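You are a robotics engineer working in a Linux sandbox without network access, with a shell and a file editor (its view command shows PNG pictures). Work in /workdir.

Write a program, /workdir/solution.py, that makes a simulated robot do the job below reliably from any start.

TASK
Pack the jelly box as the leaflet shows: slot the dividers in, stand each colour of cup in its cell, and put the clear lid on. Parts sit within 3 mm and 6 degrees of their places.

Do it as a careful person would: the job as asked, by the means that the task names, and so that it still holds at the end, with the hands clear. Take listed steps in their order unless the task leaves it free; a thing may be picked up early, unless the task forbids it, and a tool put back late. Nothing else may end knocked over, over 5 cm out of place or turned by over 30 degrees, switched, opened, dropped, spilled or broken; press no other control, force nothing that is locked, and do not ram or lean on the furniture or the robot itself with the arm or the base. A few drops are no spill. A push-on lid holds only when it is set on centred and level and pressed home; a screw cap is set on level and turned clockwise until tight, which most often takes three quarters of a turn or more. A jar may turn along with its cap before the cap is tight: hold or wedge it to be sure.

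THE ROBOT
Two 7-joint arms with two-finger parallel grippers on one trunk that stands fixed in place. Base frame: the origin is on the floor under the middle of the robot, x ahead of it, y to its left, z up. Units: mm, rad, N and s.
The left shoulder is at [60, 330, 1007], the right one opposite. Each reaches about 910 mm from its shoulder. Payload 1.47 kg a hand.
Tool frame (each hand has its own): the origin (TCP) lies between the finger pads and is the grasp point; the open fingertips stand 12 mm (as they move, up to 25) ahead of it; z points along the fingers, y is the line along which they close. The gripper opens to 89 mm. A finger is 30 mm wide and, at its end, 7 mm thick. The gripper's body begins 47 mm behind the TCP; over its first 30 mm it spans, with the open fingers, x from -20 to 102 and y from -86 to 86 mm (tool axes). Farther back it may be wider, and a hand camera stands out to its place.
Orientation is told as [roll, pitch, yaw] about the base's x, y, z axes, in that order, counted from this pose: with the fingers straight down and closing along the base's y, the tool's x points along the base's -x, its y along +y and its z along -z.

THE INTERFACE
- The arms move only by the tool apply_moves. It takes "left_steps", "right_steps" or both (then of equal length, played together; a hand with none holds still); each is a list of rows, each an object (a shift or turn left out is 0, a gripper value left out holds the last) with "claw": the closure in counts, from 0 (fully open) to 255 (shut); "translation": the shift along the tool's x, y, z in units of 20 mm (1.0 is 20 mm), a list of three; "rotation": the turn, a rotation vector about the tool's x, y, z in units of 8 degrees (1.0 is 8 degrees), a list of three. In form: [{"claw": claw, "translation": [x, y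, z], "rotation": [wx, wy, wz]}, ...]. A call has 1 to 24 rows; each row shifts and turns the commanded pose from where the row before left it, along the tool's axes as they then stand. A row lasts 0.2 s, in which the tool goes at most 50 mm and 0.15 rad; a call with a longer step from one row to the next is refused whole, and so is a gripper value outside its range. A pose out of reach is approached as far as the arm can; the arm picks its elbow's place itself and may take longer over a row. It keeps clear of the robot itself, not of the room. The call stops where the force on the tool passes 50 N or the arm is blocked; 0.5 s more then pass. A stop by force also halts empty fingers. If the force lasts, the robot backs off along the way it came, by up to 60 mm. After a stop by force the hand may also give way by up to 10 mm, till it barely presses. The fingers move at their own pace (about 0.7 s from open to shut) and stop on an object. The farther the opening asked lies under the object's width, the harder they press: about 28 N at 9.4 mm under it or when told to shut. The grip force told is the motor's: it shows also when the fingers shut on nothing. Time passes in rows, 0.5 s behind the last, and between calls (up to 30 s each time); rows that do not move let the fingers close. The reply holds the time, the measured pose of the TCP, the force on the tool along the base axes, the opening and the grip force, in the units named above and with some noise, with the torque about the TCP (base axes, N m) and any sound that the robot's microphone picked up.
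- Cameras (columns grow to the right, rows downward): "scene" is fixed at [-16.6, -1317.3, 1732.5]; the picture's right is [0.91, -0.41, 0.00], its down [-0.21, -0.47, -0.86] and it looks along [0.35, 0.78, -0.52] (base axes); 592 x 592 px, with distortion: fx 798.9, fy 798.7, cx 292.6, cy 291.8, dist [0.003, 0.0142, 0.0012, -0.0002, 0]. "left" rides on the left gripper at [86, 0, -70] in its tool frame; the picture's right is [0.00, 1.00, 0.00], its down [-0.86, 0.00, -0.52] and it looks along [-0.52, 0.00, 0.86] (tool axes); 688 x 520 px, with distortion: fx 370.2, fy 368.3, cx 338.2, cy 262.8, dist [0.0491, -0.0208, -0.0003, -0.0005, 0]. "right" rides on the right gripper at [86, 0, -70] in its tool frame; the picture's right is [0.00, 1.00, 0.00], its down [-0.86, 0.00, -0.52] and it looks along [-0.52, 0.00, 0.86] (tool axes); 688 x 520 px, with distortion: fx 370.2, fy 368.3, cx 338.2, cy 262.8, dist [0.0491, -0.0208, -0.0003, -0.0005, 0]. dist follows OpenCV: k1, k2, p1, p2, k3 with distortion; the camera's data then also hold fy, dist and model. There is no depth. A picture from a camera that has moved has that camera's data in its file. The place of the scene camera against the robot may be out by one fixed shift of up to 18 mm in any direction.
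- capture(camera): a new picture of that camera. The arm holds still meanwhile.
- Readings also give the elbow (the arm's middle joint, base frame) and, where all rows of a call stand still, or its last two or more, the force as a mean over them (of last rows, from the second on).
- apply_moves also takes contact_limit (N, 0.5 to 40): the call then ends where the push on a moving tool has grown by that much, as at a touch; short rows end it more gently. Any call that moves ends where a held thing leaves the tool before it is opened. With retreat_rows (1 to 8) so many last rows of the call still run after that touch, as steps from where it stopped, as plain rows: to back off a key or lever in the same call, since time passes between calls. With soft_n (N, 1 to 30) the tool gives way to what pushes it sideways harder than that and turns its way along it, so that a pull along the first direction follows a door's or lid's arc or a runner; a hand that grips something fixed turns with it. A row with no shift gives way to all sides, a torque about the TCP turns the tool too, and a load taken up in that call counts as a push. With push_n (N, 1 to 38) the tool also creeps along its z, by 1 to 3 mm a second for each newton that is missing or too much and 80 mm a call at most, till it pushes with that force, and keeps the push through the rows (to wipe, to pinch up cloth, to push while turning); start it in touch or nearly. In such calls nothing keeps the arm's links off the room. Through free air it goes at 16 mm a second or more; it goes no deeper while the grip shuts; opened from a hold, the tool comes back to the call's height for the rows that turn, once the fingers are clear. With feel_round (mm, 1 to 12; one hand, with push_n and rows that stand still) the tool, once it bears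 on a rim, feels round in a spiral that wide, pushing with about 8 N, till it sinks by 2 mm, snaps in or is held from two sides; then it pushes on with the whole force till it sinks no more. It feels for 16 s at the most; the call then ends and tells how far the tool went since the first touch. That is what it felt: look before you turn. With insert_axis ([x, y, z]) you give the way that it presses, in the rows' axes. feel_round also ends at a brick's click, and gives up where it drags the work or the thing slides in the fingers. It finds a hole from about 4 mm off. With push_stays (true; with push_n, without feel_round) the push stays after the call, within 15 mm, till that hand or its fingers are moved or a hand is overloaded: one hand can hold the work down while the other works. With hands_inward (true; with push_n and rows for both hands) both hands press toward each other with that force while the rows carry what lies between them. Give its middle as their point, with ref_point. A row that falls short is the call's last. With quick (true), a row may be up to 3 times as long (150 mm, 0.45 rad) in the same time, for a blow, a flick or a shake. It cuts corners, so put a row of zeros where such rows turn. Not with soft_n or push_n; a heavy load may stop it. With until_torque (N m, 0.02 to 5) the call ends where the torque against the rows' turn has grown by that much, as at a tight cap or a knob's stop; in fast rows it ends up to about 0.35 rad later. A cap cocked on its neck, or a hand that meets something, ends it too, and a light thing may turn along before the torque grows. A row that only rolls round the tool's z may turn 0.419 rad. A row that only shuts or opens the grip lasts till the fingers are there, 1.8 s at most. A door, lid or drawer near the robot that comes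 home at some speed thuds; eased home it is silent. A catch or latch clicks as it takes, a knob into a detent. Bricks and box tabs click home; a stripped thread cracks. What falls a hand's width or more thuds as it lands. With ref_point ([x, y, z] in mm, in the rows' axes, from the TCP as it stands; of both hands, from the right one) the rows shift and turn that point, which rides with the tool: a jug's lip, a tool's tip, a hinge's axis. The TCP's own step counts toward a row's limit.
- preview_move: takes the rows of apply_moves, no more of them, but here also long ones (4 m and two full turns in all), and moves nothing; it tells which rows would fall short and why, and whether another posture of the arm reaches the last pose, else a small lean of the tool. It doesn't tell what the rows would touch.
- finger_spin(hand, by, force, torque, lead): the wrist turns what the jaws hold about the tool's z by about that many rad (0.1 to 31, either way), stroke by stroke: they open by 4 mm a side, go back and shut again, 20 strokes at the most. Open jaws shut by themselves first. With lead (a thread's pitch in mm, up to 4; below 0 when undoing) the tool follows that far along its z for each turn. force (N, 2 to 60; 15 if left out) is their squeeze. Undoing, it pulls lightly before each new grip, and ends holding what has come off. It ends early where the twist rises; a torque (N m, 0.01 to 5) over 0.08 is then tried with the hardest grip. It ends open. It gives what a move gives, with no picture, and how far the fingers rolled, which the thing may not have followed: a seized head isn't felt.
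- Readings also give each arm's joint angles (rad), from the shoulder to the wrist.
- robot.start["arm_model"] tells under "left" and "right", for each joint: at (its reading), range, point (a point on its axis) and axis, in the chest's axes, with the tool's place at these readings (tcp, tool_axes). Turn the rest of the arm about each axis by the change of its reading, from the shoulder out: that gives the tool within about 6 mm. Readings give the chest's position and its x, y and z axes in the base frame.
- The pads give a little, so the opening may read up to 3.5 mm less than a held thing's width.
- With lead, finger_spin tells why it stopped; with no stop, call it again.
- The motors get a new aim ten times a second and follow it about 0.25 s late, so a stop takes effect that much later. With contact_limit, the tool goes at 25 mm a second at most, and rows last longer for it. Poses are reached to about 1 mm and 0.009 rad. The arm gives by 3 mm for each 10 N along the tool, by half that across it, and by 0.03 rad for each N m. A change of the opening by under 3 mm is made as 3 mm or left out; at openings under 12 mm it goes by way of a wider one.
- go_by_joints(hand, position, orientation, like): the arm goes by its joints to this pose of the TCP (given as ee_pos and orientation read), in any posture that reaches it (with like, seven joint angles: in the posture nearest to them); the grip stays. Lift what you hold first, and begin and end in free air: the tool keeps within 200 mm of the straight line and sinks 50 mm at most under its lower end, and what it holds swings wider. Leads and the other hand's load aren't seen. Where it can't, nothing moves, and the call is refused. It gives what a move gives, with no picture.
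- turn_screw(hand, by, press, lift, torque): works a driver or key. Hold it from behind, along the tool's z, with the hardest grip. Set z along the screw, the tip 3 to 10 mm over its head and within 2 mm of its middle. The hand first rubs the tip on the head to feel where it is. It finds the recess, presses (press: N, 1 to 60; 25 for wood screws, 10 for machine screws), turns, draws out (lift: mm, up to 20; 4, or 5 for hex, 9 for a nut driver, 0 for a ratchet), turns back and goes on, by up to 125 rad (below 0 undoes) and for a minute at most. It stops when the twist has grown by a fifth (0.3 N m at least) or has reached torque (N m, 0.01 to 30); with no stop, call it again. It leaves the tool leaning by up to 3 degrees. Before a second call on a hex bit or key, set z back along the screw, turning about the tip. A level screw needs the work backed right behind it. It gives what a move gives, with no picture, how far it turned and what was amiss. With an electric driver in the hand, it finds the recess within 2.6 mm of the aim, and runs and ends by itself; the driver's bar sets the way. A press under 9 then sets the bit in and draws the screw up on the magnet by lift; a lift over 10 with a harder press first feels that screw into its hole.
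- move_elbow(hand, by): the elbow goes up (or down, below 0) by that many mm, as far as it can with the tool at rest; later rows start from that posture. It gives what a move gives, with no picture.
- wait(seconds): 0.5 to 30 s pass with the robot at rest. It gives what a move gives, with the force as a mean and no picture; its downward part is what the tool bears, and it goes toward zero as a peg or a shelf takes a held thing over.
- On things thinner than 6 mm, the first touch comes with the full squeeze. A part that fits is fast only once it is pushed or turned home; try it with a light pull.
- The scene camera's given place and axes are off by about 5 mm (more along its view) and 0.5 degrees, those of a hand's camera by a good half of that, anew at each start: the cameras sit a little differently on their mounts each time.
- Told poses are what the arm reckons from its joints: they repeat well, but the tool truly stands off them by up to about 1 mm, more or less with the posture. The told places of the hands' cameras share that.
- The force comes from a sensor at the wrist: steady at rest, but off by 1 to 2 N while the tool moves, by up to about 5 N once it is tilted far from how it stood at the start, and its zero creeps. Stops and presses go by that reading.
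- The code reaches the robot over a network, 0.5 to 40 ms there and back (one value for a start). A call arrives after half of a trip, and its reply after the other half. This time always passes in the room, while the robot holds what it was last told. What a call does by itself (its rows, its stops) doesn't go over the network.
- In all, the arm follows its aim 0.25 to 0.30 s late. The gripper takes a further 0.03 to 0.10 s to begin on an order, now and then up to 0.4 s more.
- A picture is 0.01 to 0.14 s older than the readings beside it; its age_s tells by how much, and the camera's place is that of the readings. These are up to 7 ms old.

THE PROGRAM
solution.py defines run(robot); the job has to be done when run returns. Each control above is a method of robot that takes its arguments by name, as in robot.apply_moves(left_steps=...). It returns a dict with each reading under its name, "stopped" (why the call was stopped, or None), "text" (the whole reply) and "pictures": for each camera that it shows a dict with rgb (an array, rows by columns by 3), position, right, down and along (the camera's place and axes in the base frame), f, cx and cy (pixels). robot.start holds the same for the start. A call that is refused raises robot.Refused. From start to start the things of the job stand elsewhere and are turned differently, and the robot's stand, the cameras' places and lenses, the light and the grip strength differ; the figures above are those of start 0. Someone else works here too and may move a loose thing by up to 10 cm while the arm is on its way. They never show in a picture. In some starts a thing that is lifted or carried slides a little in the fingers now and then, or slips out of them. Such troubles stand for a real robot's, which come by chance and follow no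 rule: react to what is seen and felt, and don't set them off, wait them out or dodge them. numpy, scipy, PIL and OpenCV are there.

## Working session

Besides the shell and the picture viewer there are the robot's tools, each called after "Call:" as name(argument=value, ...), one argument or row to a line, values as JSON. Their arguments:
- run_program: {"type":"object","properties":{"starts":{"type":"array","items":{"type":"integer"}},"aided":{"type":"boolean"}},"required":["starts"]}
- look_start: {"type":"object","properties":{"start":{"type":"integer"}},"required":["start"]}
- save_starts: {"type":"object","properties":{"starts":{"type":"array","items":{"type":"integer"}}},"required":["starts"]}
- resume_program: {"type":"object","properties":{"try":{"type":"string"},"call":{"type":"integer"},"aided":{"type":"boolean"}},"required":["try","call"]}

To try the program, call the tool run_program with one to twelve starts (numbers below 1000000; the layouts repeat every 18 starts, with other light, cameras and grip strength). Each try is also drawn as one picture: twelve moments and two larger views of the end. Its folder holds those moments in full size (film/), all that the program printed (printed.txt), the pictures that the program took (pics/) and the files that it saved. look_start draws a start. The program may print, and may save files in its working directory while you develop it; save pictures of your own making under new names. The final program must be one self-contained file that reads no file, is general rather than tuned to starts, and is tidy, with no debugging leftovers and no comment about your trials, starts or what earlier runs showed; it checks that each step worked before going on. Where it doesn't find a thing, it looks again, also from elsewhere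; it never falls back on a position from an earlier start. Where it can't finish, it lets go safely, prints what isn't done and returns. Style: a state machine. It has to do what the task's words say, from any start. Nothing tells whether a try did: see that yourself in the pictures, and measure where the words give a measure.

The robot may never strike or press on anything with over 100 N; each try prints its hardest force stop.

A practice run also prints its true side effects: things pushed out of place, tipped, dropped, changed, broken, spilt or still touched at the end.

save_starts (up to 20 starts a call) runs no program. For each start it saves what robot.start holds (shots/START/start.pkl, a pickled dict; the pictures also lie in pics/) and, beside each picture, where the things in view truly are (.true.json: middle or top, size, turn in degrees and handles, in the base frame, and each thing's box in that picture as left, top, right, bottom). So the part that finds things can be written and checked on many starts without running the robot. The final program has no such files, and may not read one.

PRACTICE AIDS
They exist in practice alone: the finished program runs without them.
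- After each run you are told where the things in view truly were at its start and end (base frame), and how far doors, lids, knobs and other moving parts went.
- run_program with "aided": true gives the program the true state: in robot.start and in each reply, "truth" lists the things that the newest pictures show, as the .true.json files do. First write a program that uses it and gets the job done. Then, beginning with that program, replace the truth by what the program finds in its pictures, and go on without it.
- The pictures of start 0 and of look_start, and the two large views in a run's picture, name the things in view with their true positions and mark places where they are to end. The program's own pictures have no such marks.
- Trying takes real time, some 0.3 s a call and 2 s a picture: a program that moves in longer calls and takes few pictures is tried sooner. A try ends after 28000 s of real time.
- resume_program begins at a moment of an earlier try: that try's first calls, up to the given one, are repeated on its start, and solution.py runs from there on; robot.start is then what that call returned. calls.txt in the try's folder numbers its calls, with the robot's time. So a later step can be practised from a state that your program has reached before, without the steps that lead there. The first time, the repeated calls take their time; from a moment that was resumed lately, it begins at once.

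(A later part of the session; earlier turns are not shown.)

```bash
cd /workdir && cat dev/p7_arm.py dev/p8_plan.py
```

```text
# ---------------------------------------------------------------- driving an arm

class Arm:
    def __init__(self, robot, side):
        start = robot.start
        self.robot, self.side = robot, side
        self.linkage = Linkage(start["arm_model"][side], frame(start["chest position"], np.array(start["chest axes"]).T))
        self.outward = np.sign(self.linkage.shoulder[1])
        self.parking = frame((300, 520 * self.outward, 1080), pointing(np.radians(75) * self.outward))
        self.grip, self.load, self.load_pose = None, None, None
        self.parked = False
        self._read(start)
        self.camera = Camera(inverse(self.pose) @ Picture.told_pose(start["pictures"][side]))

    def _read(self, reply):
        def own(name):
            return np.array(reply[f"{self.side}_{name}"], float)

        self.pose = frame(own("ee_pos"), Rotation.from_euler("xyz", own("orientation")).as_matrix() @ TOOL_DOWN)
        self.joints, self.wrench = own("joint angles"), np.r_[own("ft_force"), 1000 * own("wrist_torque")]
        self.opening, self.squeeze = float(own("opening")), float(own("finger_force"))
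        self.stopped = reply.get("stopped")
        self.reply = reply; trace('read', self)  # DEV
        if self.load is not None and not self.holds():
            raise Setback(f"the {self.load.name} has slipped out of the fingers")

    def _rows(self, rows, **limits):
        self._read(self.robot.apply_moves(**{self.side + "_steps": rows}, **limits))

    def glide(self, goal, pace=20.0, **limits):
        """Goes straight to a pose, pace mm a row. Tells whether it got through without a stop."""
        way, spin = goal[:3, 3] - self.pose[:3, 3], turn_vector(self.pose[:3, :3].T @ goal[:3, :3])
        count = int(max(np.linalg.norm(way) / pace, np.linalg.norm(spin) / 0.08)) + 1
        rows = [{"translation": (way @ self.pose[:3, :3] @ turn(spin * k / count) / count / 20).tolist(),
                 "rotation": (np.degrees(spin) / count / 8).tolist()} for k in range(count)]
        for first in range(0, count, 24):
            self._rows(rows[first:first + 24], **limits)
            if self.stopped:
                return False
        return True

    def weigh(self):
        """The force (N) and the torque (N mm) on the tool at rest."""
        self._rows([{}] * 3)
        return self.wrench

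    def lower(self, goal, force, free):
        """Goes down toward a pose. Gives what the tool bears more than in free air where it is held up, or else None."""
        while not self.glide(goal, 2.0 if force < 8 else 3.0, contact_limit=force):
            for _ in range(4):
                self.rise(-0.7)
                borne = self.weigh() - free
                if borne[2] > 0.6 * force:
                    return borne
            if self.pose[2, 3] < goal[2, 3] + 1:
                break
        return None

    def rise(self, height, pace=15.0):
        return self.glide(shifted(self.pose, UP * height), pace)

    def swing(self, joints):
        """Goes to a posture by the joints."""
        pose = self.linkage.forward(joints)[0][0]
        self.parked = False
        self._read(self.robot.go_by_joints(
            hand=self.side, position=pose[:3, 3].tolist(), like=joints.tolist(),
            orientation=Rotation.from_matrix(pose[:3, :3] @ TOOL_DOWN).as_euler("xyz").tolist()))
        if self.stopped:
            raise Setback(f"the {self.side} arm was stopped: {self.stopped}")

    def set_opening(self, width):
        self._rows([{"claw": int(np.clip(round((88.9 - width) / 0.35), 0, 255))}])

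    def look(self):
        self._rows([{}])
        data = self.robot.capture(camera=self.side)
        trace('look', self, data)  # DEV
        return Picture(data["pictures"][self.side], self.camera, self.pose, self.opening)

    def holds(self):
        return self.squeeze > 3 and max(self.grip.width - 5.5, 1.0) < self.opening < self.grip.width + 4

    def carried(self):
        """The held thing, at the place where it is now."""
        self.load.pose = self.pose @ self.load_pose
        return self.load


# ---------------------------------------------------------------- room to move

HAND_BODY = [block((-30, 30), (-50, 50), (-100, -55)), block((-39, 39), (-50, 50), (-180, -100)),
             block((-60, -38), (-30, 30), (-128, -85)), block((70, 107), (-22, 22), (-108, -58)),
             block((35, 75), (-22, 22), (-135, -95)), block((-45, 45), (-45, 45), (-250, -180))]
AMPLE = 15.0


def hand_skin(opening):
    """Points on the hand, and the room that each must keep."""
    fingers = finger_blocks(opening)
    parts = [(block_skin(fingers[0::3], 7.6), 1.5), (block_skin(fingers[1::3], 15), 2.0),
             (block_skin(fingers[2::3], 20), 5.0), (block_skin(HAND_BODY, 25), 9.0)]
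    return np.vstack([points for points, _ in parts]), np.concatenate([np.full(len(points), room) for points, room in parts])


class Clutter:
    """Distances from whatever the depth maps show, other than the things of the job."""

    STEP = 4.0

    def __init__(self, points, level, things):
        points = points[points[:, 2] > level - 40]
        for thing in things:
            low = points[:, 2] < level + 110
            points[np.flatnonzero(low)[thing.distance(points[low]) < 14], 2] = level
        self.corner = np.r_[WORK_AREA[0], level - 12]
        shape = np.r_[(WORK_AREA[1] + [100, 0] - WORK_AREA[0]) / self.STEP, 110].astype(int)
        cells = np.round((points[:, :2] - self.corner[:2]) / self.STEP).astype(int)
        inside = np.all((cells >= 0) & (cells < shape[:2]), axis=1)
        heights = np.full(shape[:2], -np.inf)
        np.maximum.at(heights, tuple(cells[inside].T), points[inside, 2])
        away, nearest = ndimage.distance_transform_edt(np.isinf(heights), return_indices=True)
        self.heights = ndimage.median_filter(np.where(away * self.STEP < 80, heights[tuple(nearest)], level), 3)
        tops = np.where(self.heights > level + 11, self.heights - 4, -np.inf)
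        free = self.corner[2] + self.STEP * np.arange(shape[2]) > tops[..., None]
        self.field = (ndimage.distance_transform_edt(free) * self.STEP).astype(np.float32)

    def distance(self, points):
        return ndimage.map_coordinates(self.field, ((points - self.corner) / self.STEP).T, order=1, mode="nearest")


class Room:
    """What is known of the table. Till it has been seen, all below `floor` counts as taken."""

    def __init__(self, arms, floor):
        self.floor, self.clutter = floor, None
        self.board, self.box, self.things = None, None, []
        self.arms = arms

    def solids(self):
        return [thing for thing in (self.board, self.box, *self.things) if thing is not None]

    def covers(self, *ignored):
        return [cover for thing in self.solids() if thing is not self.board and thing not in ignored for cover in thing.covers()]

    def distance(self, points, ignored=()):
        """From each point to the nearest obstacle; exact up to 80 mm."""
        spots = points.reshape(-1, 3)
        nearest = spots[:, 2] - self.floor
        if self.clutter is not None:
            nearest = np.minimum(nearest, self.clutter.distance(spots))
        low = np.flatnonzero(spots[:, 2] < self.floor + 180)
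        for thing in self.solids():
            if thing not in ignored:
                near = low[np.abs(spots[low, :2] - thing.pose[:2, 3]).max(1) < thing.span + 80]
                nearest[near] = np.minimum(nearest[near], thing.distance(spots[near]))
        return nearest.reshape(points.shape[:-1])

    def hand_room(self, arm, poses, opening, ignored=(), load=None):
        """For each tool pose, the room to spare round the hand and round the points of its load."""
        points, keep = hand_skin(opening)
        if load is not None:
            points, keep = np.vstack([points, load]), np.r_[keep, np.full(len(load), 3.0)]
        points = np.einsum("nij,kj->nki", poses[:, :3, :3], points) + poses[:, None, :3, 3]
        spare = (self.distance(points, ignored) - keep).min(1)
        for each in self.arms:
            spare = np.minimum(spare, post_distance(points - each.linkage.shoulder, 130, -1000, 120).min(1))
            if each is not arm:
                spare = np.minimum(spare, post_distance(points - each.parking[:3, 3], 140, -50, 500).min(1))
        return np.minimum(spare, AMPLE)

    def arm_room(self, arm, joints):
        """The same for the forearm in each posture."""
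        links = arm.linkage.forward(joints)[1][:, 3:]
        points = np.concatenate([links[:, :-1] + share * np.diff(links, axis=1) for share in (0.25, 0.5, 0.75, 1)], 1)
        return np.minimum(self.distance(points, (self.board,)).min(1) - 65, AMPLE)


# ---------------------------------------------------------------- choosing grips, viewpoints and routes

HOVER = 65.0


def rate(room, arm, poses, opening, hover=0.0, ignored=()):
    """The cost of working at each tool pose (inf where the arm can't), and the postures `hover` mm above them."""
    poses = np.array(poses).reshape(-1, 4, 4)
    cost, joints = np.full(len(poses), np.inf), np.zeros((len(poses), 7))
    fit = np.flatnonzero((poses[:, 2, 2] < -0.3) & (np.linalg.norm(poses[:, :3, 3] - arm.linkage.shoulder, axis=1) < 950))
    spare = room.hand_room(arm, poses[fit], opening, ignored) if len(fit) else np.zeros(0)
    fit, spare = fit[spare > 0], spare[spare > 0]
    if len(fit):
        low, reached = arm.linkage.solve(poses[fit])
        raised = poses[fit].copy()
        raised[:, 2, 3] += hover
        joints[fit], reached_above = arm.linkage.solve(raised, low)
        spare = np.minimum(spare, room.arm_room(arm, low))
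        strain = 25 * ramp(np.minimum(low[:, 3], joints[fit, 3]), 1.0, 0.55) + 10 * np.abs(low[:, 2])
        travel = np.abs(joints[fit] - arm.joints).max(1)
        cost[fit] = np.where(reached & reached_above & (spare > 0), strain + travel + 25 / (spare.clip(0) + 1), np.inf)
    return cost, joints


def route(room, arm, goal):
    """Postures that lead to the posture `goal` clear of the room, as low as may be."""
    load = None if arm.load is None else carry(arm.load_pose, arm.load.skin())
    ends = np.array([arm.joints, goal])
    end_poses = arm.linkage.forward(ends)[0]

    def spare(joints):
        poses = arm.linkage.forward(joints)[0]
        return np.minimum(room.hand_room(arm, poses, arm.opening, (arm.load,), load), room.arm_room(arm, joints)).min()

    needed = min(spare(ends) - 1, 10)
    for lift in (None, 0, 30, 70, 120, 200, 280):
        stops = ends
        if lift is not None:
            above = end_poses.copy()
            inward = arm.linkage.shoulder[:2] - above[:, :2, 3]
            above[:, 2, 3] = above[:, 2, 3].max() + lift
            above[:, :2, 3] += inward * np.clip(1 - 450 / np.linalg.norm(inward, axis=1, keepdims=True), 0, 1) * lift / 280
            middle, reached = arm.linkage.solve(above, ends)
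            if not reached.all():
                continue
            stops = np.array([ends[0], *middle, ends[1]])
        legs = [(a, b) for a, b in zip(stops, stops[1:]) if np.abs(b - a).max() > 0.003]
        if all(spare(np.linspace(a, b, int(np.abs(b - a).max() / 0.06) + 3)) >= needed for a, b in legs):
            stride = np.array([0.7, 0.7, 0.7, 0.7, 1.2, 1.2, 2.0])
            return [stop for a, b in legs for stop in np.linspace(a, b, int((np.abs(b - a) / stride).max()) + 2)[1:]]
    raise Setback(f"no clear way for the {arm.side} arm")


def travel(room, arm, goal):
    for joints in route(room, arm, goal):
        arm.swing(joints)


def viewpoint(room, arm, target, spot=(24, 0, 120), yaw=None, period=2 * np.pi, ignored=()):
    """A posture in which the target is in plain view at `spot` of the tool's frame, if possible with this yaw."""
    radial = target - arm.linkage.shoulder
    sideways = np.array([radial[1], -radial[0], 0]) / np.hypot(radial[0], radial[1])
    yaws = np.radians(np.arange(0, 360, 15)) + (yaw or 0.0)
    best = (np.inf, None)
    for back, tilt in ((0, 0), (0, 12), (50, 0), (0, 24), (50, 24), (0, 36), (0, -15), (50, 36), (120, 24), (120, 45)):
        extra = abs(tilt) * 0.7 + back * 0.3
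        if extra > best[0]:
            continue
        poses = np.array([frame(target, turn(sideways * np.radians(tilt)) @ pointing(each)) @ frame(-(spot + UP * back))
                          for each in yaws])
        cost, joints = rate(room, arm, poses, arm.opening)
        eyes = (poses @ arm.camera.mount)[:, :3, 3]
        sight = target + (eyes - target)[:, None] * np.linspace(0.25, 1, 16)[:, None]
        cost[room.distance(sight, ignored).min(1) < 12] = np.inf
        cost += extra + (0 if yaw is None else np.degrees(np.abs(wrap(yaws - yaw, period))))
        if cost.min() < best[0]:
            best = (cost.min(), joints[cost.argmin()])
    return best[1]


class Move:
    """One carry: the arm takes the thing with this grip and sets it down at one of the goals."""

    def __init__(self, cost, arm, thing, grip, goals):
        self.cost, self.arm, self.thing, self.grip, self.goals = cost, arm, thing, grip, goals


def tool_poses(thing, pose, grip_pose):
    """The ways to hold a thing at a pose with a grip: one for each spin in which the thing looks the same."""
    spins = thing.spins if pose[2, 2] ** 2 > 0.9 else (0.0, np.pi)
    return np.array([pose @ flat(0, 0, 0, spin) @ grip_pose for spin in spins])


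def best_pose(room, arm, thing, goals, grip_pose, opening, ignored=()):
    """Cost, goal, tool pose and the posture above it for the easiest of the goals, which are (cost, pose)."""
    options = [(goal, pose) for goal in goals for pose in tool_poses(thing, goal[1], grip_pose)]
    cost, joints = rate(room, arm, [pose for _, pose in options], opening, HOVER, ignored)
    cost += [goal[0] for goal, _ in options]
    return (cost.min(), *options[cost.argmin()], joints[cost.argmin()])


def plan_move(room, arms, thing, goals):
    """The easiest way to carry a thing to one of the goals, or None."""
    best = None
    for grip in sorted(thing.grips(), key=lambda grip: grip.cost):
        for arm in arms:
            cost = grip.cost + 6 * arm.parked
            for poses, opening, ignored in (([(0, thing.pose)], grip.wide, ()), (goals, grip.loose, (thing,))):
                if cost < (best.cost if best else np.inf):
                    cost += best_pose(room, arm, thing, poses, grip.pose, opening, ignored)[0]
            if cost < (best.cost if best else np.inf):
                best = Move(cost, arm, thing, grip, goals)
    return best


def free_spots(room, arms, thing, radius):
    """Places on the board with that much room round them, well spread: (cost, x, y)."""
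    board = room.board
    points = carry(board.pose, grid(board.half[0], 10.0, [board.height + 10]))
    points = points[board.inset(points) > radius]
    obstacles = [solid for solid in room.solids() if solid is not board and solid is not thing]
    spare = np.min([solid.distance(points) for solid in obstacles] + [room.clutter.distance(points)], axis=0)
    packer = min(arms, key=lambda arm: np.linalg.norm(arm.linkage.shoulder - room.box.pose[:3, 3]))
    reach = np.linalg.norm(points[:, :2] - packer.linkage.shoulder[:2], axis=1)
    cost = np.where(spare > radius + 10, 0.3 * (radius + 45 - spare).clip(0) + 0.3 * (reach - 620).clip(0)
                    + 0.02 * np.linalg.norm(points - thing.middle(), axis=1), np.inf)
    spots = []
    while np.isfinite(cost).any() and len(spots) < 14:
        point = points[cost.argmin()]
        spots.append((cost.min(), point[0], point[1]))
        cost[np.linalg.norm(points - point, axis=1) < 50] = np.inf
    return spots
```

```bash
cd /workdir && cat dev/p9_job.py dev/trace.py dev/load.py
```

```text
# ---------------------------------------------------------------- the job

STEPS = ((0,), (1, 2, 3), (4, 5, 6, 7), (8, 9, 10, 11), (12,))
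MOUTH = 37.0
# yaw from the direction of the reach, and where the box's middle is to lie in the tool's frame
CALIBRATION_VIEWS = ((40, (30, 0, 250)), (40, (0, 70, 170)), (40, (0, -70, 170)), (130, (0, 0, 165)),
                     (220, (0, 0, 165)), (310, (0, 0, 165)), (310, (0, 0, 130)))


def tool_yaw(pose):
    return np.arctan2(-pose[0, 1], pose[1, 1])


class Job:
    """The state machine: each state is a method that returns the next state, or None at the end."""

    def __init__(self, robot):
        self.robot = robot
        self.arms = [Arm(robot, "right"), Arm(robot, "left")]
        self.room = Room(self.arms, min(arm.pose[2, 3] for arm in self.arms) - 40)
        self.pairs, self.surveys, self.calibrated = [], 0, False
        self.seated, self.contents_checked = {}, False
        self.move, self.place, self.origin, self.views, self.target = None, None, None, [], None
        self.nudge, self.tries, self.carries, self.complaints = np.zeros(3), 0, 0, []

    def run(self):
        state = self.survey
        while state is not None:
            try:
                trace('state', self, state)  # DEV
                state = state()
            except (Setback, self.robot.Refused) as setback:
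                print("setback:", setback)
                say('SETBACK', setback)  # DEV
                self.complaints.append(str(setback))
                hopeless = len(self.complaints) > 12 or self.complaints[-4:] == [str(setback)] * 4
                state = self.give_up if hopeless else self.recover

    # ---- helpers

    def park(self, arm):
        if not arm.parked:
            travel(self.room, arm, arm.linkage.solve(arm.parking)[0][0])
            arm.parked = True

    def take_over(self, arm):
        """Makes room for an arm by parking the other."""
        for other in self.arms:
            if other is not arm:
                self.park(other)
        self.arm = arm

    def look_at(self, target, **wishes):
        joints = viewpoint(self.room, self.arm, target, **wishes)
        if joints is None:
            raise Setback(f"the {self.arm.side} hand finds no place to look from")
        travel(self.room, self.arm, joints)
        return self.arm.look()

    def look_twice(self, thing, yaw, height=120):
        """Pictures of a thing from two sides, the first one across the yaw."""
        wishes = dict(spot=(24, 0, height), period=np.pi, ignored=(thing,))
        first = self.look_at(thing.middle(), yaw=yaw + np.pi / 2, **wishes)
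        return [first, self.look_at(thing.middle(), yaw=tool_yaw(first.tool) + np.pi / 2, **wishes)]

    def put_box(self, pose):
        """Notes the box's pose; what is seated in it goes along."""
        box = self.room.box
        if pose[:3, 0] @ box.pose[:3, 0] < 0:
            pose = pose @ flat(0, 0, 0, np.pi)
        for thing in self.seated.values():
            thing.pose = pose @ inverse(box.pose) @ thing.pose
        box.pose = pose

    def loose(self):
        return [thing for thing in self.room.things if thing not in self.seated.values()]

    def goal_of(self, index):
        return self.room.box.pose @ self.room.box.places()[index][1]

    def goals(self):
        return self.move.goals if self.place is None else [(0, self.goal_of(self.place))]

    def is_seated(self, thing, index, within):
        off = inverse(self.goal_of(index)) @ thing.pose
        shift = carry(off, UP * thing.height / 2) - UP * thing.height / 2
        turned = 0 if isinstance(thing, Cup) else abs(wrap(yaw_of(off), np.pi))
        say('seat', thing.name, shift.round(1), np.degrees([turned, thing.tilt()]).round(1))  # DEV
        return np.hypot(*shift[:2]) < within and shift[2] < 3 and max(turned, thing.tilt()) < np.radians(4)

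    # ---- states: getting to know the table

    def survey(self):
        """Each hand takes pairs of pictures over its half of the table; a repeat looks from other places."""
        self.pairs, (dx, dy, dz) = [], ((0, 0, 0), (50, 70, 0), (-20, -70, 40))[self.surveys % 3]
        self.surveys += 1
        for arm in sorted(self.arms, key=lambda arm: arm is not self.arm):
            self.take_over(arm)
            arm.set_opening(0)
            inner, outer = (-20, -270) if arm.outward < 0 else (180, 450)
            for x, y, lean in ((370, inner, 0), (560, inner, 0), (510, inner, -25),
                               (510, outer, -25), (560, outer, 0), (370, outer, 0)):
                yaws = np.radians([0, 20, -20, 40, -40])
                poses = [frame((x + dx, y + dy - 25, 1120 + dz), pointing(yaw, np.radians(lean))) for yaw in yaws]
                cost, joints = rate(self.room, arm, poses, arm.opening)
                if np.isfinite(cost).any():
                    travel(self.room, arm, joints[np.argmin(cost + 30 * np.abs(yaws))])
                    first = arm.look()
                    arm.glide(arm.pose @ frame((0, 50, 0)), 30)
                    self.pairs.append((first, arm.look()))
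        return self.recognise if self.calibrated else self.find_table

    def survey_points(self):
        return agreed_points([DepthMap(*pair) for pair in self.pairs])

    def find_table(self):
        points = self.survey_points()
        level = table_level(points) + Board.height / 2
        fit = find_box(sum(self.pairs, ()), level)
        say('table', level, fit.pose[:3, 3], fit.share)  # DEV
        if fit.share < 0.15:
            raise Setback("the box is not to be seen")
        self.room.box = Box(fit.pose)
        self.room.floor, self.room.clutter = level - Board.height, Clutter(points, level, [self.room.box])
        return self.calibrate_cameras

    def calibrate_cameras(self):
        """Each hand looks at the box from all sides; the nearer one also feels how high its floor lies."""
        box = self.room.box
        nearer, farther = sorted(self.arms, key=lambda arm: np.linalg.norm(arm.linkage.shoulder - box.pose[:3, 3]))
        for arm in (nearer, farther):
            self.take_over(arm)
            reach = box.pose[:3, 3] - arm.linkage.shoulder
            pictures = [self.look_at(box.pose[:3, 3], spot=spot, yaw=np.arctan2(reach[1], reach[0]) + np.radians(yaw))
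                        for yaw, spot in CALIBRATION_VIEWS]
            if arm is nearer:
                box.pose = calibrate(pictures, box, 10)
                box.pose[2, 3] = self.feel_floor() - FLOOR
            box.pose = calibrate(pictures, box, 0)
        self.room.floor, self.calibrated = box.pose[2, 3] - Board.height, True
        return self.recognise

    def feel_floor(self):
        """The height at which the shut fingers touch the box's floor."""
        arm, start = self.arm, carry(self.room.box.pose, UP * (FLOOR + 14))
        leans, yaws = np.radians(np.meshgrid([0, 12, -12, 24, -24], np.arange(0, 360, 15))).reshape(2, -1)
        poses = [frame(start, pointing(yaw, lean)) @ frame(-UP * tip_reach(0)) for yaw, lean in zip(yaws, leans)]
        cost, joints = rate(self.room, arm, poses, 0, HOVER)
        best = np.argmin(cost + 100 * np.abs(leans))
        if np.isinf(cost[best]):
            raise Setback("the box is out of reach")
        travel(self.room, arm, joints[best])
        touched = arm.glide(poses[best], 4, contact_limit=3) and not arm.glide(shifted(poses[best], -UP * 22), 1, contact_limit=2)
        height = carry(arm.pose, hand_skin(0)[0])[:, 2].min() + 0.3 * max(arm.wrench[2], 0)
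        say('touch', touched, height, arm.wrench[:3])  # DEV
        arm.rise(HOVER + 14)
        if not touched:
            raise Setback("the box's floor is not where it seemed to be")
        return height

    def recognise(self):
        room, pictures, seated = self.room, sum(self.pairs, ()), list(self.seated.values())
        level = room.box.pose[2, 3]
        fit = find_box(pictures, level)
        if fit.share < 0.3:
            raise Setback("the box is not to be seen")
        self.put_box(fit.pose)
        room.board = find_board(pictures, level)
        wanted = [name for index, (name, _) in enumerate(Box.places()) if index not in self.seated]
        room.things = (seated + find_dividers(pictures, room.board, room.box, wanted) + find_lid(pictures, level)
                       + find_cups(pictures, room.board, room.box, seated))
        room.clutter = Clutter(self.survey_points(), level, [room.box, *room.things])
        trace('world', self)  # DEV
        return self.choose

    # ---- states: one carry

    def choose(self):
        """Plans the next carry: into the box if that can be done, else to a place from which it can."""
        room, places = self.room, self.room.box.places()
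        step = next((step for step in STEPS if any(index not in self.seated for index in step)), None)
        if step is None:
            return self.finish
        if step == STEPS[-1] and not self.contents_checked:
            return self.check_contents
        self.carries += 1
        if self.carries > 50:
            return self.give_up
        wanted = [index for index in step if index not in self.seated]
        strays = [thing for thing in self.loose() if room.box.holds(thing.middle())]
        pool = strays or [thing for thing in self.loose() if any(places[index][0] == thing.name for index in wanted)]
        if strays:
            wanted.sort(key=lambda index: np.linalg.norm(self.goal_of(index)[:3, 3] - strays[0].pose[:3, 3]))
        for self.place in wanted:
            moves = [plan_move(room, self.arms, thing, [(0, self.goal_of(self.place))])
                     for thing in pool if thing.name == places[self.place][0]]
            if any(moves):
                self.move = min(filter(None, moves), key=lambda move: move.cost)
                return self.inspect
        self.place = None
        for stage in range(2):
            for thing in pool:
                self.move = plan_move(room, self.arms, thing, self.resting_places(thing, stage))
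                if self.move:
                    return self.inspect
        names = ", ".join(places[index][0] for index in wanted)
        raise Setback(f"no way to get hold of: {names}" if pool else f"not found: {names}")

    def resting_places(self, thing, stage):
        """Goals on the board: upright at first; a cup that can't be stood up at once is laid down handily."""
        level = self.room.board.top()
        if not isinstance(thing, Cup):
            return []
        if stage == 0:
            return [(cost, flat(x, y, level)) for cost, x, y in free_spots(self.room, self.arms, thing, 24)]
        return [(cost, Cup.lying(x, y, level, heading)) for cost, x, y in free_spots(self.room, self.arms, thing, 36)
                for heading in np.radians(np.arange(0, 360, 30))]

    def measure(self, thing, pictures):
        """Corrects a thing's pose from close pictures, the last of which must still show it there."""
        fit = thing.refit(pictures, self.room.covers(thing))
        trace('fit', self, thing, fit)  # DEV
        if fit.share < 0.3 or fit.hits[-1] < 0.2 * fit.seen[-1]:
            raise Setback(f"the {thing.name} is not where it was")
        thing.pose = fit.pose

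    def inspect(self):
        """Measures the thing from near by and plans again with what that shows."""
        thing = self.move.thing
        self.take_over(self.move.arm)
        self.arm.set_opening(self.move.grip.wide)
        self.views = self.look_twice(thing, yaw_of(thing.pose) if not isinstance(thing, Cup) or thing.tilt() > 0.3
                                     else tool_yaw(self.arm.pose) + np.pi / 2)
        self.measure(thing, self.views)
        self.move = plan_move(self.room, [self.arm], thing, self.goals())
        return self.grasp if self.move else self.choose

    def grasp(self):
        arm, thing, grip = self.arm, self.move.thing, self.move.grip
        _, _, pose, above = best_pose(self.room, arm, thing, [(0, thing.pose)], grip.pose, grip.wide)
        travel(self.room, arm, above)
        self.measure(thing, self.views + [arm.look()])
        pose = min(tool_poses(thing, thing.pose, grip.pose), key=lambda option: gap_between(option, pose)[1])
        arm.glide(shifted(pose, UP * 36))
        if arm.glide(shifted(pose, UP * 20), 4, contact_limit=4):
            arm.glide(pose, 3, contact_limit=4)
        miss, arm.grip = (inverse(arm.pose) @ pose)[:3, 3], grip
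        if np.linalg.norm(miss) < 2.5:
            arm.set_opening(grip.tight)
            if arm.squeeze < 7 and grip.tight:
                arm.set_opening(grip.tight - 3)
        say('grip', thing.name, arm.side, 'cost', round(grip.cost), round(self.move.cost), miss, arm.opening, arm.squeeze, arm.stopped or '')  # DEV
        if not arm.holds():
            arm.set_opening(grip.wide)
            arm.rise(HOVER)
            raise Setback(f"the fingers missed the {thing.name}")
        arm.load, arm.load_pose = thing, frame(miss * [1, 0, 1]) @ inverse(grip.pose)
        self.origin, self.nudge, self.tries = pose @ inverse(grip.pose), np.zeros(3), 0
        arm.rise(20, 4)
        arm.rise(HOVER - 20)
        return self.carry

    def check_box(self, picture):
        """Corrects the box's pose from a picture. Tells whether it was still there."""
        fit = self.room.box.refit([picture], self.room.covers(self.room.box))
        trace('fit', self, self.room.box, fit)  # DEV
        if fit.share > 0.35:
            self.put_box(fit.pose)
        return fit.share > 0.35

    def hold_over(self, height):
        """Holds the load over its goal, looks at both and aims anew. Tells whether the box is still there."""
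        arm, thing = self.arm, self.move.thing
        arm.glide(shifted(self.target, UP * height + self.target[:3, 1] * thing.aside), 8)
        picture = arm.look()
        fit = arm.carried().refit_held(picture)
        trace('held', self, thing, fit)  # DEV
        if fit.share > 0.3:
            arm.load_pose = inverse(arm.pose) @ fit.pose
        if self.place is not None and not self.check_box(picture):
            return False
        options = [pose for _, goal in self.goals() for pose in tool_poses(thing, goal, inverse(arm.load_pose))]
        self.target = shifted(min(options, key=lambda pose: np.dot(gap_between(pose, self.target), (1, 100))), self.nudge)
        if self.room.hand_room(arm, self.target[None], self.move.grip.loose, (thing,))[0] < -1:
            raise Setback(f"the {thing.name} can't be set down as it is held")
        return True

    def carry(self):
        arm, thing = self.arm, self.move.thing
        cost, _, self.target, above = best_pose(
            self.room, arm, thing, self.goals(), inverse(arm.load_pose), self.move.grip.loose, (thing,))
        if np.isinf(cost):
            raise Setback(f"the {thing.name} can't be set down as it is held")
        travel(self.room, arm, above)
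        return self.align if self.hold_over(HOVER) else self.search_box

    def align(self):
        return self.set_down if self.hold_over(MOUTH) else self.search_box

    def search_box(self):
        box = self.room.box
        self.arm.rise(HOVER - MOUTH)
        pictures = [self.look_at(box.middle(), spot=(30, side * 60, 270)) for side in (-1, 1)]
        fit = find_box(pictures, box.pose[2, 3], box.pose[:2, 3] + [[-260], [260]], self.arm.carried().covers())
        self.tries += 3
        if fit.share < 0.35 or self.tries > 9:
            raise Setback("the box is not where it was")
        self.put_box(fit.pose)
        return self.carry

    def set_down(self):
        """Lowers the load till it bears. If it catches on the way, the torque tells where, and so which way to shift it."""
        arm, thing, borne = self.arm, self.move.thing, None
        free = arm.weigh()
        for height, force in thing.legs:
            if borne is None:
                borne = arm.lower(shifted(self.target, UP * height), force, free)
                if height > 0: say('leg', height, (arm.pose[:2, 3] - self.target[:2, 3]))  # DEV
        short = arm.pose[2, 3] - self.target[2, 3]
        say('down', round(short, 1), (arm.pose[:2, 3] - self.target[:2, 3]), borne)  # DEV
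        if short < 9:
            return self.let_go
        foot = arm.carried().pose[:3, 3] - arm.pose[:3, 3]
        spot = np.cross(UP, borne[3:] - np.cross(foot, borne[:3]))
        self.nudge, self.tries = self.nudge + thing.dodge * spot / np.linalg.norm(spot), self.tries + 1
        say('caught at', spot / borne[2], 'nudge', self.nudge)  # DEV
        arm.rise(MOUTH - short, 5)
        if self.tries > 9:
            raise Setback(f"the {thing.name} doesn't go in")
        return self.align

    def let_go(self):
        arm = self.arm
        arm.load.pose, arm.load = self.target @ arm.load_pose, None
        arm.set_opening(self.move.grip.loose)
        arm.rise(20, 5)
        arm.rise(HOVER - 20)
        return self.choose if self.place is None else self.verify

    def verify(self):
        """Looks whether the thing sits in its place. If not, it stays loose and is taken again."""
        thing = self.move.thing
        pictures = self.look_twice(thing, yaw_of(self.goal_of(self.place)))
        if not isinstance(thing, Lid) and not any([self.check_box(picture) for picture in pictures]):
            raise Setback("the box is not where it was")
        self.measure(thing, pictures)
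        if self.is_seated(thing, self.place, 2.0):
            self.seated[self.place] = thing
        return self.choose

    def check_contents(self):
        """Before the lid goes on, all the cups must still sit right."""
        box = self.room.box
        pictures = self.look_twice(box, yaw_of(box.pose), 180)
        if not any([self.check_box(picture) for picture in pictures]):
            raise Setback("the box is not where it was")
        for index in STEPS[2] + STEPS[3]:
            cup = self.seated.pop(index)
            self.measure(cup, pictures)
            if self.is_seated(cup, index, 2.4):
                self.seated[index] = cup
        self.contents_checked = len(self.seated) == STEPS[-1][0]
        return self.choose

    # ---- states: trouble and the end

    def recover(self):
        """Puts a load back where it came from; with empty hands, looks at the whole table afresh."""
        arm, self.contents_checked = self.arm, False
        if arm.load is not None and not arm.holds():
            self.room.things.remove(arm.load)
            arm.load = None
            arm.rise(max(self.room.floor + 120 - arm.pose[2, 3], 0))
        if arm.load is None:
            return self.survey
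        self.move.goals, self.place, self.nudge, self.tries = [(0, self.origin)], None, np.zeros(3), 0
        return self.carry

    def give_up(self):
        try:
            if self.arm.load is not None:
                self.arm.load = None
                self.arm.glide(shifted(self.arm.pose, -UP * 300), 3, contact_limit=3)
                self.arm.set_opening(self.move.grip.loose)
                self.arm.rise(HOVER)
            for arm in self.arms:
                self.park(arm)
        except (Setback, self.robot.Refused) as setback:
            print("setback:", setback)
        print("Not done:", ", ".join(name for index, (name, _) in enumerate(Box.places()) if index not in self.seated))

    def finish(self):
        for arm in self.arms:
            self.park(arm)
        print("The box is packed and the lid is on.")


def run(robot):
    Job(robot).run()


import pickle, time, traceback
np.set_printoptions(precision=1, suppress=True, linewidth=200)
LOG = dict(pics=[], lines=[], truth=None, events=[], t=0)
def say(*a):
    LOG['lines'].append(f"{LOG['t']:.0f} " + ' '.join(f'{x:.2f}' if isinstance(x, (float, np.floating)) else str(x) for x in a))
def true_of(thing, pose):
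    n = thing.name.replace(' cup', ' jelly cup').replace('box', 'box base')
    c = [t for t in LOG['truth'] or [] if n in t['name']]
    if not c: return ''
    m = carry(pose, UP * {'lid': 39, 'box': 15}.get(thing.name, thing.height / 2))
    t = min(c, key=lambda t: np.linalg.norm(m - t['centre']))
    tilt = np.degrees(np.arccos(np.clip(pose[2, 2], -1, 1)))
    return f"err{m - t['centre']} tilt {tilt:.0f}/{t['tilt']}" + ('' if 'cup' in n else f" yaw{wrap(np.degrees(yaw_of(pose)) - t['yaw'], 180):.1f}")
def trace(kind, who, *a):
    if kind == 'read': LOG['t'] = who.reply.get('t', 0)
    if kind == 'look':
        LOG['truth'] = a[0].get('truth'); d = dict(a[0]['pictures'][who.side]); rgb = d.pop('rgb')
        d['jpg'] = cv2.imencode('.jpg', np.asarray(rgb)[..., 2::-1], [cv2.IMWRITE_JPEG_QUALITY, 96, cv2.IMWRITE_JPEG_SAMPLING_FACTOR, cv2.IMWRITE_JPEG_SAMPLING_FACTOR_444])[1]
        LOG['pics'].append(dict(side=who.side, data=d, tool=who.pose, opening=who.opening, truth=LOG['truth'], state=LOG.get('state'), mount=who.camera.mount, joints=who.joints))
    if kind == 'state':
        LOG['state'] = a[0].__name__; LOG['job'] = who; say('==', LOG['state'], f"p{len(LOG['pics'])} cpu{time.process_time():.0f}")
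    if kind == 'world':
        say('world', ' '.join(f"{t.name[:3]}{true_of(t, t.pose)[3:].split(' tilt')[0] or t.middle()}" for t in who.room.things))
        LOG['events'].append(dict(kind='world', n=len(LOG['pics']), heights=who.room.clutter.heights.astype(np.float32), box=who.room.box.pose, board=who.room.board.pose, things=[(t.name, t.pose) for t in who.room.things]))
    if kind in ('fit', 'held'):
        thing, fit = a; d = inverse(thing.pose) @ fit.pose
        say(kind, thing.name, f"p{len(LOG['pics']) - 1}", fit.hits, fit.seen, 'moved', carry(d, UP * thing.height / 2) - UP * thing.height / 2, np.degrees(turn_vector(d[:3, :3])), true_of(thing, fit.pose))
        LOG['events'].append(dict(kind=kind, n=len(LOG['pics']), k=len(fit.seen), name=thing.name, before=thing.pose, after=fit.pose, box=who.room.box.pose, things=[(t.name, t.pose) for t in who.room.things if t is not thing]))
_run = run
def run(robot):
    try: _run(robot)
    except Exception: print(traceback.format_exc()[-900:]); say(traceback.format_exc())
    finally:
        job = LOG.pop('job'); LOG['cams'] = {a.side: (a.camera.mount, a.camera.gains) for a in job.arms}; LOG['complaints'] = job.complaints
        LOG['start'] = {k: v for k, v in robot.start.items() if k != 'pictures'}
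        open('log.txt', 'w').write('\n'.join(LOG['lines'])); pickle.dump(LOG, open('log.pkl', 'wb'))
import glob as _g
for _f in sorted(_g.glob('/workdir/dev/p[0-9]*.py'))+['/workdir/dev/exp_util.py','/workdir/dev/trace.py']: exec(compile(open(_f).read(),_f,'exec'))
def meanpose(M): return frame(np.mean([m[:3,3] for m in M],0),Rotation.from_matrix([m[:3,:3] for m in M]).mean().as_matrix())
def draw(p,sets,scale=1.5,crop=None,gamma=0.75):
    im=(255*(p.rgb[...,::-1]/255.)**gamma).astype(np.uint8); o=np.zeros(2)
    if crop: im=im[crop[1]:crop[3],crop[0]:crop[2]];o=np.array(crop[:2])
    im=cv2.resize(im,None,fx=scale,fy=scale,interpolation=cv2.INTER_CUBIC)
    for P,c in sets:
        P=np.asarray(P); uv=p.project(P) if P.shape[-1]==3 else P
        for u in (uv-o+.5)*scale-.5:
            if abs(u).max()<1e4: cv2.circle(im,(int(round(u[0])),int(round(u[1]))),1 if scale>=1.5 else 0,c,-1)
    return im
def sheet(tiles,cols,name='/workdir/tmp/m.png'):
    h=max(t.shape[0] for t in tiles);w=max(t.shape[1] for t in tiles);W=np.zeros((h*((len(tiles)+cols-1)//cols),w*cols,3),np.uint8)
    for k,t in enumerate(tiles): W[k//cols*h:k//cols*h+t.shape[0],k%cols*w:k%cols*w+t.shape[1]]=t
    cv2.imwrite(name,W)
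NOMINAL=frame((86,0,-70),np.array([[0,1,0],[-0.856,0,-0.517],[-0.517,0,0.856]]).T)
NOMINAL[:3,:3]=Rotation.from_matrix(NOMINAL[:3,:3]).as_matrix()
def loadrun(run):
    L=pickle.load(open(f'/workdir/runs/{run}/log.pkl','rb'))
    M={h:meanpose([inverse(l['told'])@Picture.told_pose(l['pic']) for l in L if l['hand']==h]) for h in set(l['hand'] for l in L)-{'scene'}}
    C={h:Camera(M[h]) for h in M}
    for l in L:
        if l['hand']!='scene': l['P']=Picture(l['pic'],C[l['hand']],l['told'],l['opening'])
    return L
def truth_of(s):
    import json
    seen={}
    for c in ('scene','left','right'):
        for t in json.load(open(f'/workdir/shots/{s%18}/pics/000_{c}.true.json'))['things']: seen[(t['name'],tuple(t['centre']))]=t
    return list(seen.values())
VERBOSE=True

def getrun(run):
    d=sorted(_g.glob(f'/workdir/runs/{run}'))[-1]; G=pickle.load(open(d+'/log.pkl','rb')); C={}
    for h,(m,g) in G['cams'].items(): C[h]=Camera(m); C[h].gains=g
    class Pics:
        def __getitem__(s,i):
            if isinstance(i,slice): return [s[k] for k in range(*i.indices(len(G['pics'])))]
            p=G['pics'][i]; return Picture({**p['data'],'rgb':np.ascontiguousarray(cv2.imdecode(p['data']['jpg'],1)[...,::-1])},C[p['side']],p['tool'],p['opening'])
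    G['P']=Pics(); return G
def make(name,pose):
    return Cup(pose,name.split()[0]) if 'cup' in name else Divider(pose,name) if 'divider' in name else {'lid':Lid,'box':Box}[name](pose)
def oldsets():
    for s,d in pickle.load(open('/workdir/tmp/sets.pkl','rb')).items():
        C={}
        for h,(m,g) in d['cams'].items(): C[h]=Camera(m); C[h].gains=g
        yield s,[Picture(p,C[h],t,o) for p,h,t,o in d['pics']],Board(d['board']),Box(d['box'])
def truepose(G,i,thing):
    n=thing.name.replace(' cup',' jelly cup'); c=[t for t in G['pics'][i]['truth'] if n in t['name']]
    return min(c,key=lambda t:np.linalg.norm(thing.middle()-t['centre'])) if c else None
def marks(p,thing,pose=None):
    o=[px for _,_,px,_ in outline_in(p,thing,thing.pose if pose is None else pose,(),1)]
    return np.vstack(o) if o else np.zeros((0,2))
```

```bash
cd /workdir && cat dev/p4_stereo.py dev/p6_find.py; ls; ls tries 2>/dev/null
```

```text
# ---------------------------------------------------------------- heights from pairs of pictures

class DepthMap:
    """Depth from two pictures taken a step apart along the picture's rows."""

    def __init__(self, first, second):
        self.picture = first
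        step = inverse(second.eye) @ first.eye
        size = tuple(int(n) for n in first.size)
        turn_a, turn_b, lens_a, lens_b, _, _, _ = cv2.stereoRectify(
            first.matrix(), first.dist, second.matrix(), second.dist, size,
            step[:3, :3].copy(), step[:3, 3].copy(), alpha=0)
        images, fingers = [], []
        for picture, axes, lens in ((first, turn_a, lens_a), (second, turn_b, lens_b)):
            u, v = cv2.initUndistortRectifyMap(picture.matrix(), picture.dist, axes, lens, size, cv2.CV_32FC1)
            images.append(cv2.copyMakeBorder(cv2.remap(picture.rgb, u, v, cv2.INTER_LINEAR), 0, 0, 112, 0, 0))
            fingers.append(cv2.remap(picture.fingers, u, v, cv2.INTER_NEAREST) > 0)
        matcher = cv2.StereoSGBM_create(0, 112, 5, 600, 2400, 1, 31, 12, 150, 1, cv2.STEREO_SGBM_MODE_HH)
        shift = matcher.compute(*images)[:, 112:] / 16.0
        rows, columns = np.indices(shift.shape)
        other = np.round(columns - shift).astype(int)
        valid = (shift > 5) & (other > 2) & ~fingers[0] & ~fingers[1][rows, np.clip(other, 0, size[0] - 1)]
        self.focal, self.centre = lens_a[0, 0], lens_a[:2, 2]
        self.depth = np.where(valid, abs(lens_b[0, 3]) / np.maximum(shift, 1), np.nan)
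        self.unturn = frame(axes=turn_a.T)

    def points(self):
        rows, columns = np.nonzero(np.isfinite(self.depth))
        depth = self.depth[rows, columns]
        local = np.c_[(np.c_[columns, rows] - self.centre) / self.focal * depth[:, None], depth]
        return carry(self.picture.eye @ self.unturn, local[::2])

    def lead(self, points):
        """How far each point stands in front of what this map sees there (nan where it sees nothing)."""
        local = carry(inverse(self.picture.eye @ self.unturn), points)
        pixels = np.round(local[:, :2] / np.maximum(local[:, 2:], 1) * self.focal + self.centre).astype(int)
        inside = self.picture.within(pixels, 0)
        lead = np.full(len(points), np.nan)
        lead[inside] = self.depth[pixels[inside, 1], pixels[inside, 0]] - local[inside, 2]
        return lead


def table_level(points):
    """The commonest height among points within the arms' reach."""
    heights = points[(points[:, 2] > 400) & (points[:, 0] < 1000), 2]
    counts, edges = np.histogram(heights, np.arange(400, 1100, 2))
    return edges[ndimage.gaussian_filter1d(counts.astype(float), 3).argmax()] + 1


def agreed_points(maps):
    """The points of all depth maps that another map confirms and that few see through."""
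    kept = []
    for one in maps:
        points = one.points()
        leads = np.array([other.lead(points) for other in maps if other is not one])
        confirmed, refuted = (np.abs(leads) < 10).sum(0), (leads > 25).sum(0)
        kept.append(points[confirmed > refuted])
    return np.vstack(kept)


# ---------------------------------------------------------------- finding the things in a set of pictures

WORK_AREA = np.array([[200.0, -700.0], [1000.0, 700.0]])


class TopView:
    """Pictures laid over each other on one level: what lies on that level comes out sharp."""

    def __init__(self, pictures, level, area=WORK_AREA, step=3.0):
        self.corner, self.step = area[0], step
        xs, ys = [np.arange(low, high, step) for low, high in area.T]
        self.points = np.stack(np.meshgrid(xs, ys, [level], indexing="ij"), -1)[:, :, 0]
        self.layers = []
        for picture in pictures:
            pixels = picture.project(self.points.reshape(-1, 3))
            shown = picture.shows(pixels)
            self.layers.append((shown, picture.colours(pixels[shown])))

    def mean(self, measure, unseen=0.0):
        total, count = np.zeros((2, self.points[..., 0].size), np.float32)
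        for shown, colours in self.layers:
            total[shown] += measure(colours)
            count[shown] += 1
        return np.where(count > 0, total / np.maximum(count, 1), unseen).reshape(self.points.shape[:2])

    def like(self, name):
        return self.mean(lambda colours: likeness(colours, name))

    def peaks(self, image, least):
        """Where an image has its peaks, highest first."""
        peaks = (image == ndimage.maximum_filter(image, int(27 / self.step))) & (image > least)
        return self.points[peaks][np.argsort(-image[peaks])]

    def discs(self, radius):
        """How sharply the colour changes all round a circle about each point, from 0 to 1."""
        image = np.dstack([self.mean(lambda colours: np.log(colours[:, k] + 12)) for k in range(3)])
        changes = []
        for way in Cup.ROUND[::3]:
            inner, outer, beyond = [ndimage.shift(image, way * (radius + by) / self.step, order=1) for by in (-2.5, 2.5, 7.5)]
            changes.append(np.linalg.norm(inner - outer, axis=2) - np.linalg.norm(outer - beyond, axis=2))
        return np.tanh(np.array(changes) / 0.2).mean(0)

    def matches(self, image, strokes):
        """Where a pattern fits, best first: (score, x, y, yaw). strokes: (weight, points in the pattern's frame)."""
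        half = int(max(np.linalg.norm(points, axis=1).max() for _, points in strokes) / self.step) + 1
        best, yaws = np.full(image.shape, -np.inf), np.zeros(image.shape)
        for yaw in np.linspace(0, np.pi, min(2 * half, 150), endpoint=False):
            kernel = np.zeros((2 * half + 1, 2 * half + 1), np.float32)
            for weight, points in strokes:
                cells = np.round(carry(flat(0, 0, 0, yaw), points)[:, :2] / self.step).astype(int) + half
                np.add.at(kernel, tuple(cells.T), weight / len(points))
            score = cv2.filter2D(image.astype(np.float32), -1, kernel, borderType=cv2.BORDER_CONSTANT)
            yaws[score > best] = yaw
            best = np.maximum(best, score)
        peaks = best == ndimage.maximum_filter(best, int(30 / self.step))
        found = np.c_[best[peaks], self.points[peaks][:, :2], yaws[peaks]]
        return found[np.argsort(-found[:, 0])]


def dashes(*spans):
    """Points along stretches of the x axis, and their mirror images."""
    xs = np.concatenate([np.arange(low, high + 0.1) for low, high in spans])
    return np.outer(np.r_[xs, -xs], [1, 0, 0])


def loop(x, y):
    """Points round a rectangle with these half sizes."""
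    corners = np.array([[x, y, 0], [-x, y, 0], [-x, -y, 0], [x, -y, 0], [x, y, 0]], float)
    return np.vstack([np.linspace(a, b, int(np.linalg.norm(a - b) / 2) + 1) for a, b in zip(corners, corners[1:])])


def find_box(pictures, level, area=WORK_AREA, hiding=()):
    """The box's walls: a dark, cool loop between warm colours. Gives the fit."""
    view = TopView(pictures, level + 22, area)
    walls = view.mean(lambda colours: ramp(blueness(colours), -0.15, 0) * ramp(colours.min(-1), 180, 140), 0.5)
    _, x, y, yaw = view.matches(walls, [(1, loop(103, 52)), (-0.6, loop(123, 72)), (-0.6, loop(83, 32))])[0]
    box = Box(flat(x, y, level, yaw))
    return fit_outline(pictures, box, box.pose, (10, 10, 0, 0, 0, 4), (14, 8, 5, 3), hiding)


def calibrate(pictures, box, level_slack):
    """Corrects a camera's mount and colour cast from pictures of the box from all sides. Gives the box's pose."""
    camera, around = pictures[0].camera, box.pose[:2, 3] + [[-160], [160]]
    starts = [find_box([picture], box.pose[2, 3], around).pose for picture in pictures]
    starts = [start @ flat(0, 0, 0, np.pi * (start[:3, 0] @ box.pose[:3, 0] < 0)) for start in starts]
    mount = camera.mount
    fit = fit_outline(pictures, box, box.pose, (15, 15, level_slack, 0, 0, 3), (12, 12, 8, 4, 3),
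                      mount_slack=(4, 4, 4, 1, 1, 1), starts=starts)
    say('cal', fit.pose[:3, 3], (fit.hits / fit.seen.clip(1)).round(2), fit.state[6:9])  # DEV
    if fit.share < 0.7 or np.any(fit.hits < 0.4 * fit.seen):
        camera.mount = mount
        raise Setback("the pictures of the box don't agree")
    beside = [picture.project(carry(fit.pose, loop(135, 85))) for picture in pictures]
    colours = np.vstack([picture.colours(pixels[picture.shows(pixels)]) for picture, pixels in zip(pictures, beside)])
    camera.gains = camera.gains * (BOARD_TINT / np.median(colours / colours[:, 1:2].clip(1), axis=0)).astype(np.float32)
    return fit.pose


def find_board(pictures, level):
    view = TopView(pictures, level)
    _, x, y, yaw = view.matches(view.like("brown"), [(1, loop(*Board.half - 12)), (-1, loop(*Board.half + 12))])[0]
    board = Board(flat(x, y, level - Board.height, yaw))
    return Board(fit_outline(pictures, board, board.pose, (10, 10, 0, 0, 0, 2), (12, 8, 4)).pose)


def find_lid(pictures, level):
    view = TopView(pictures, level + Lid.height)
    _, x, y, yaw = view.matches(view.like("red"), [(1, loop(104, 2)), (-1, loop(104, 18)),
                                                   (0.6, loop(2, 53)), (-0.6, loop(18, 53))])[0]
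    lid = Lid(flat(x, y, level, yaw))
    fit = fit_outline(pictures, lid, lid.pose, (6, 6, 4, 2, 2, 3), (8, 5, 3))
    return [Lid(fit.pose)] if fit.share > 0.35 else []


def find_dividers(pictures, board, box, wanted):
    """Dividers that stand on edge outside the box: thin white lines, the long one broken by its notches."""
    foot, corners = board.top() + 5, carry(board.pose, CORNERS * np.r_[board.half + 50, 0])[:, :2]
    view = TopView(pictures, foot + Divider.height, np.array([corners.min(0), corners.max(0)]), 1.5)
    lines = ramp(cv2.morphologyEx(view.mean(whiteness), cv2.MORPH_TOPHAT, np.ones((7, 7))), 0.05, 0.3)
    lines[box.holds(view.points) | (board.inset(view.points) < -40)] = 0
    patterns = {"long divider": [(1, dashes((5, 46), (55, 99))), (-0.9, dashes((104, 108)))],
                "short divider": [(1, dashes((0, 48))), (-0.6, dashes((53, 60)))]}
    dividers = []
    for name, strokes in patterns.items():
        flanks = [(-0.3, strokes[0][1] + [0, side, 0]) for side in (-6, 6)]
        for _ in range(wanted.count(name)):
            found = []
            for score, x, y, yaw in view.matches(lines, strokes + flanks)[:2]:
                divider = Divider(flat(x, y, foot, yaw), name)
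                fit = fit_outline(pictures, divider, divider.pose, (4, 2, 2, 0, 0, 2), (4, 3))
                found.append((score * fit.share, Divider(fit.pose, name)))
            score, divider = max(found, key=lambda pair: pair[0])
            say(name[:3], [round(float(s), 2) for s, d in found])  # DEV
            if score < 0.6:
                break
            dividers.append(divider)
            lines[divider.distance(view.points - UP) < 3] = 0
    return dividers


def find_cups(pictures, board, box, seated):
    """Makes up two cups of each colour with those already seated: first those whose labels plainly face up."""
    cups = [thing for thing in seated if isinstance(thing, Cup)]

    def missing(colour):
        return sum(cup.colour == colour for cup in cups) < 2

    def unclaimed(point):
        return board.inset(point) > -150 and all(np.linalg.norm((point - cup.middle())[:2]) > 20 for cup in cups)

    def admit(found, least):
        say([(c.colour[:3], round(np.degrees(c.tilt())), round(float(s), 2)) for s, c in sorted(found, key=lambda p: -p[0])[:10] if s > 0.3])  # DEV
        for score, cup in sorted(found, key=lambda pair: -pair[0]):
            if score > least and missing(cup.colour) and unclaimed(cup.middle()):
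                cups.append(cup)

    tops, sides = [TopView(pictures, board.top() + height) for height in (Cup.height, 14)]
    admit([labelled_cup(pictures, spot, board, box) for spot in filter(unclaimed, tops.peaks(tops.discs(Cup.label), 0.77))], 0.5)
    for colour in filter(missing, COLOURS):
        patches = ndimage.gaussian_filter(np.maximum(tops.like(colour), sides.like(colour)), 3)
        spots = list(filter(unclaimed, sides.peaks(patches, 0.12)))[:8]
        admit([cup_at(pictures, colour, spot, board, box) for spot in spots], 0.6)
    return [cup for cup in cups if cup not in seated]


def showing(pictures, spot):
    return [picture for picture in pictures if picture.shows(picture.project(spot[None]))[0]]


def ground_at(spot, board, box):
    """The height on which a thing would lie at a spot."""
    return board.top() + FLOOR * box.holds(spot) if board.inset(spot) > 0 else board.pose[2, 3]


def best_cup(pictures, colour, poses, reach):
    """How well a cup near one of the poses explains the pictures, and that cup."""
    found = []
    for pose in poses:
        pose, score = best_shift(pictures, Cup(pose, colour), pose, grid(reach, 3.0), 2.5)
        cup = Cup(pose, colour)
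        filling = cup.fillings(pictures)[colour]
        found.append((score * (ramp(filling, 0.02, 0.12) if cup.tilt() < 0.3 else ramp(filling, 0.1, 0.4)), cup))
    return max(found, key=lambda pair: pair[0])


def labelled_cup(pictures, spot, board, box):
    pictures, pose = showing(pictures, spot), flat(*spot[:2], ground_at(spot, board, box))
    fillings = Cup(pose, COLOURS[0]).fillings(pictures)
    return best_cup(pictures, max(fillings, key=fillings.get), [pose], 3)


def cup_at(pictures, colour, spot, board, box):
    x, y, level = *spot[:2], ground_at(spot, board, box)
    levels = (level, level + Divider.height) if box.holds(spot) else (level,)
    poses = [flat(x, y, level), frame((x, y, level + Cup.height), turn([np.pi, 0, 0]))]
    poses += [Cup.lying(x, y, level, heading) for level in levels for heading in np.radians(np.arange(0, 360, 22.5))]
    return best_cup(showing(pictures, spot), colour, poses, 15)
dev
pics
runs
shots
solution.py
start0
tmp
```

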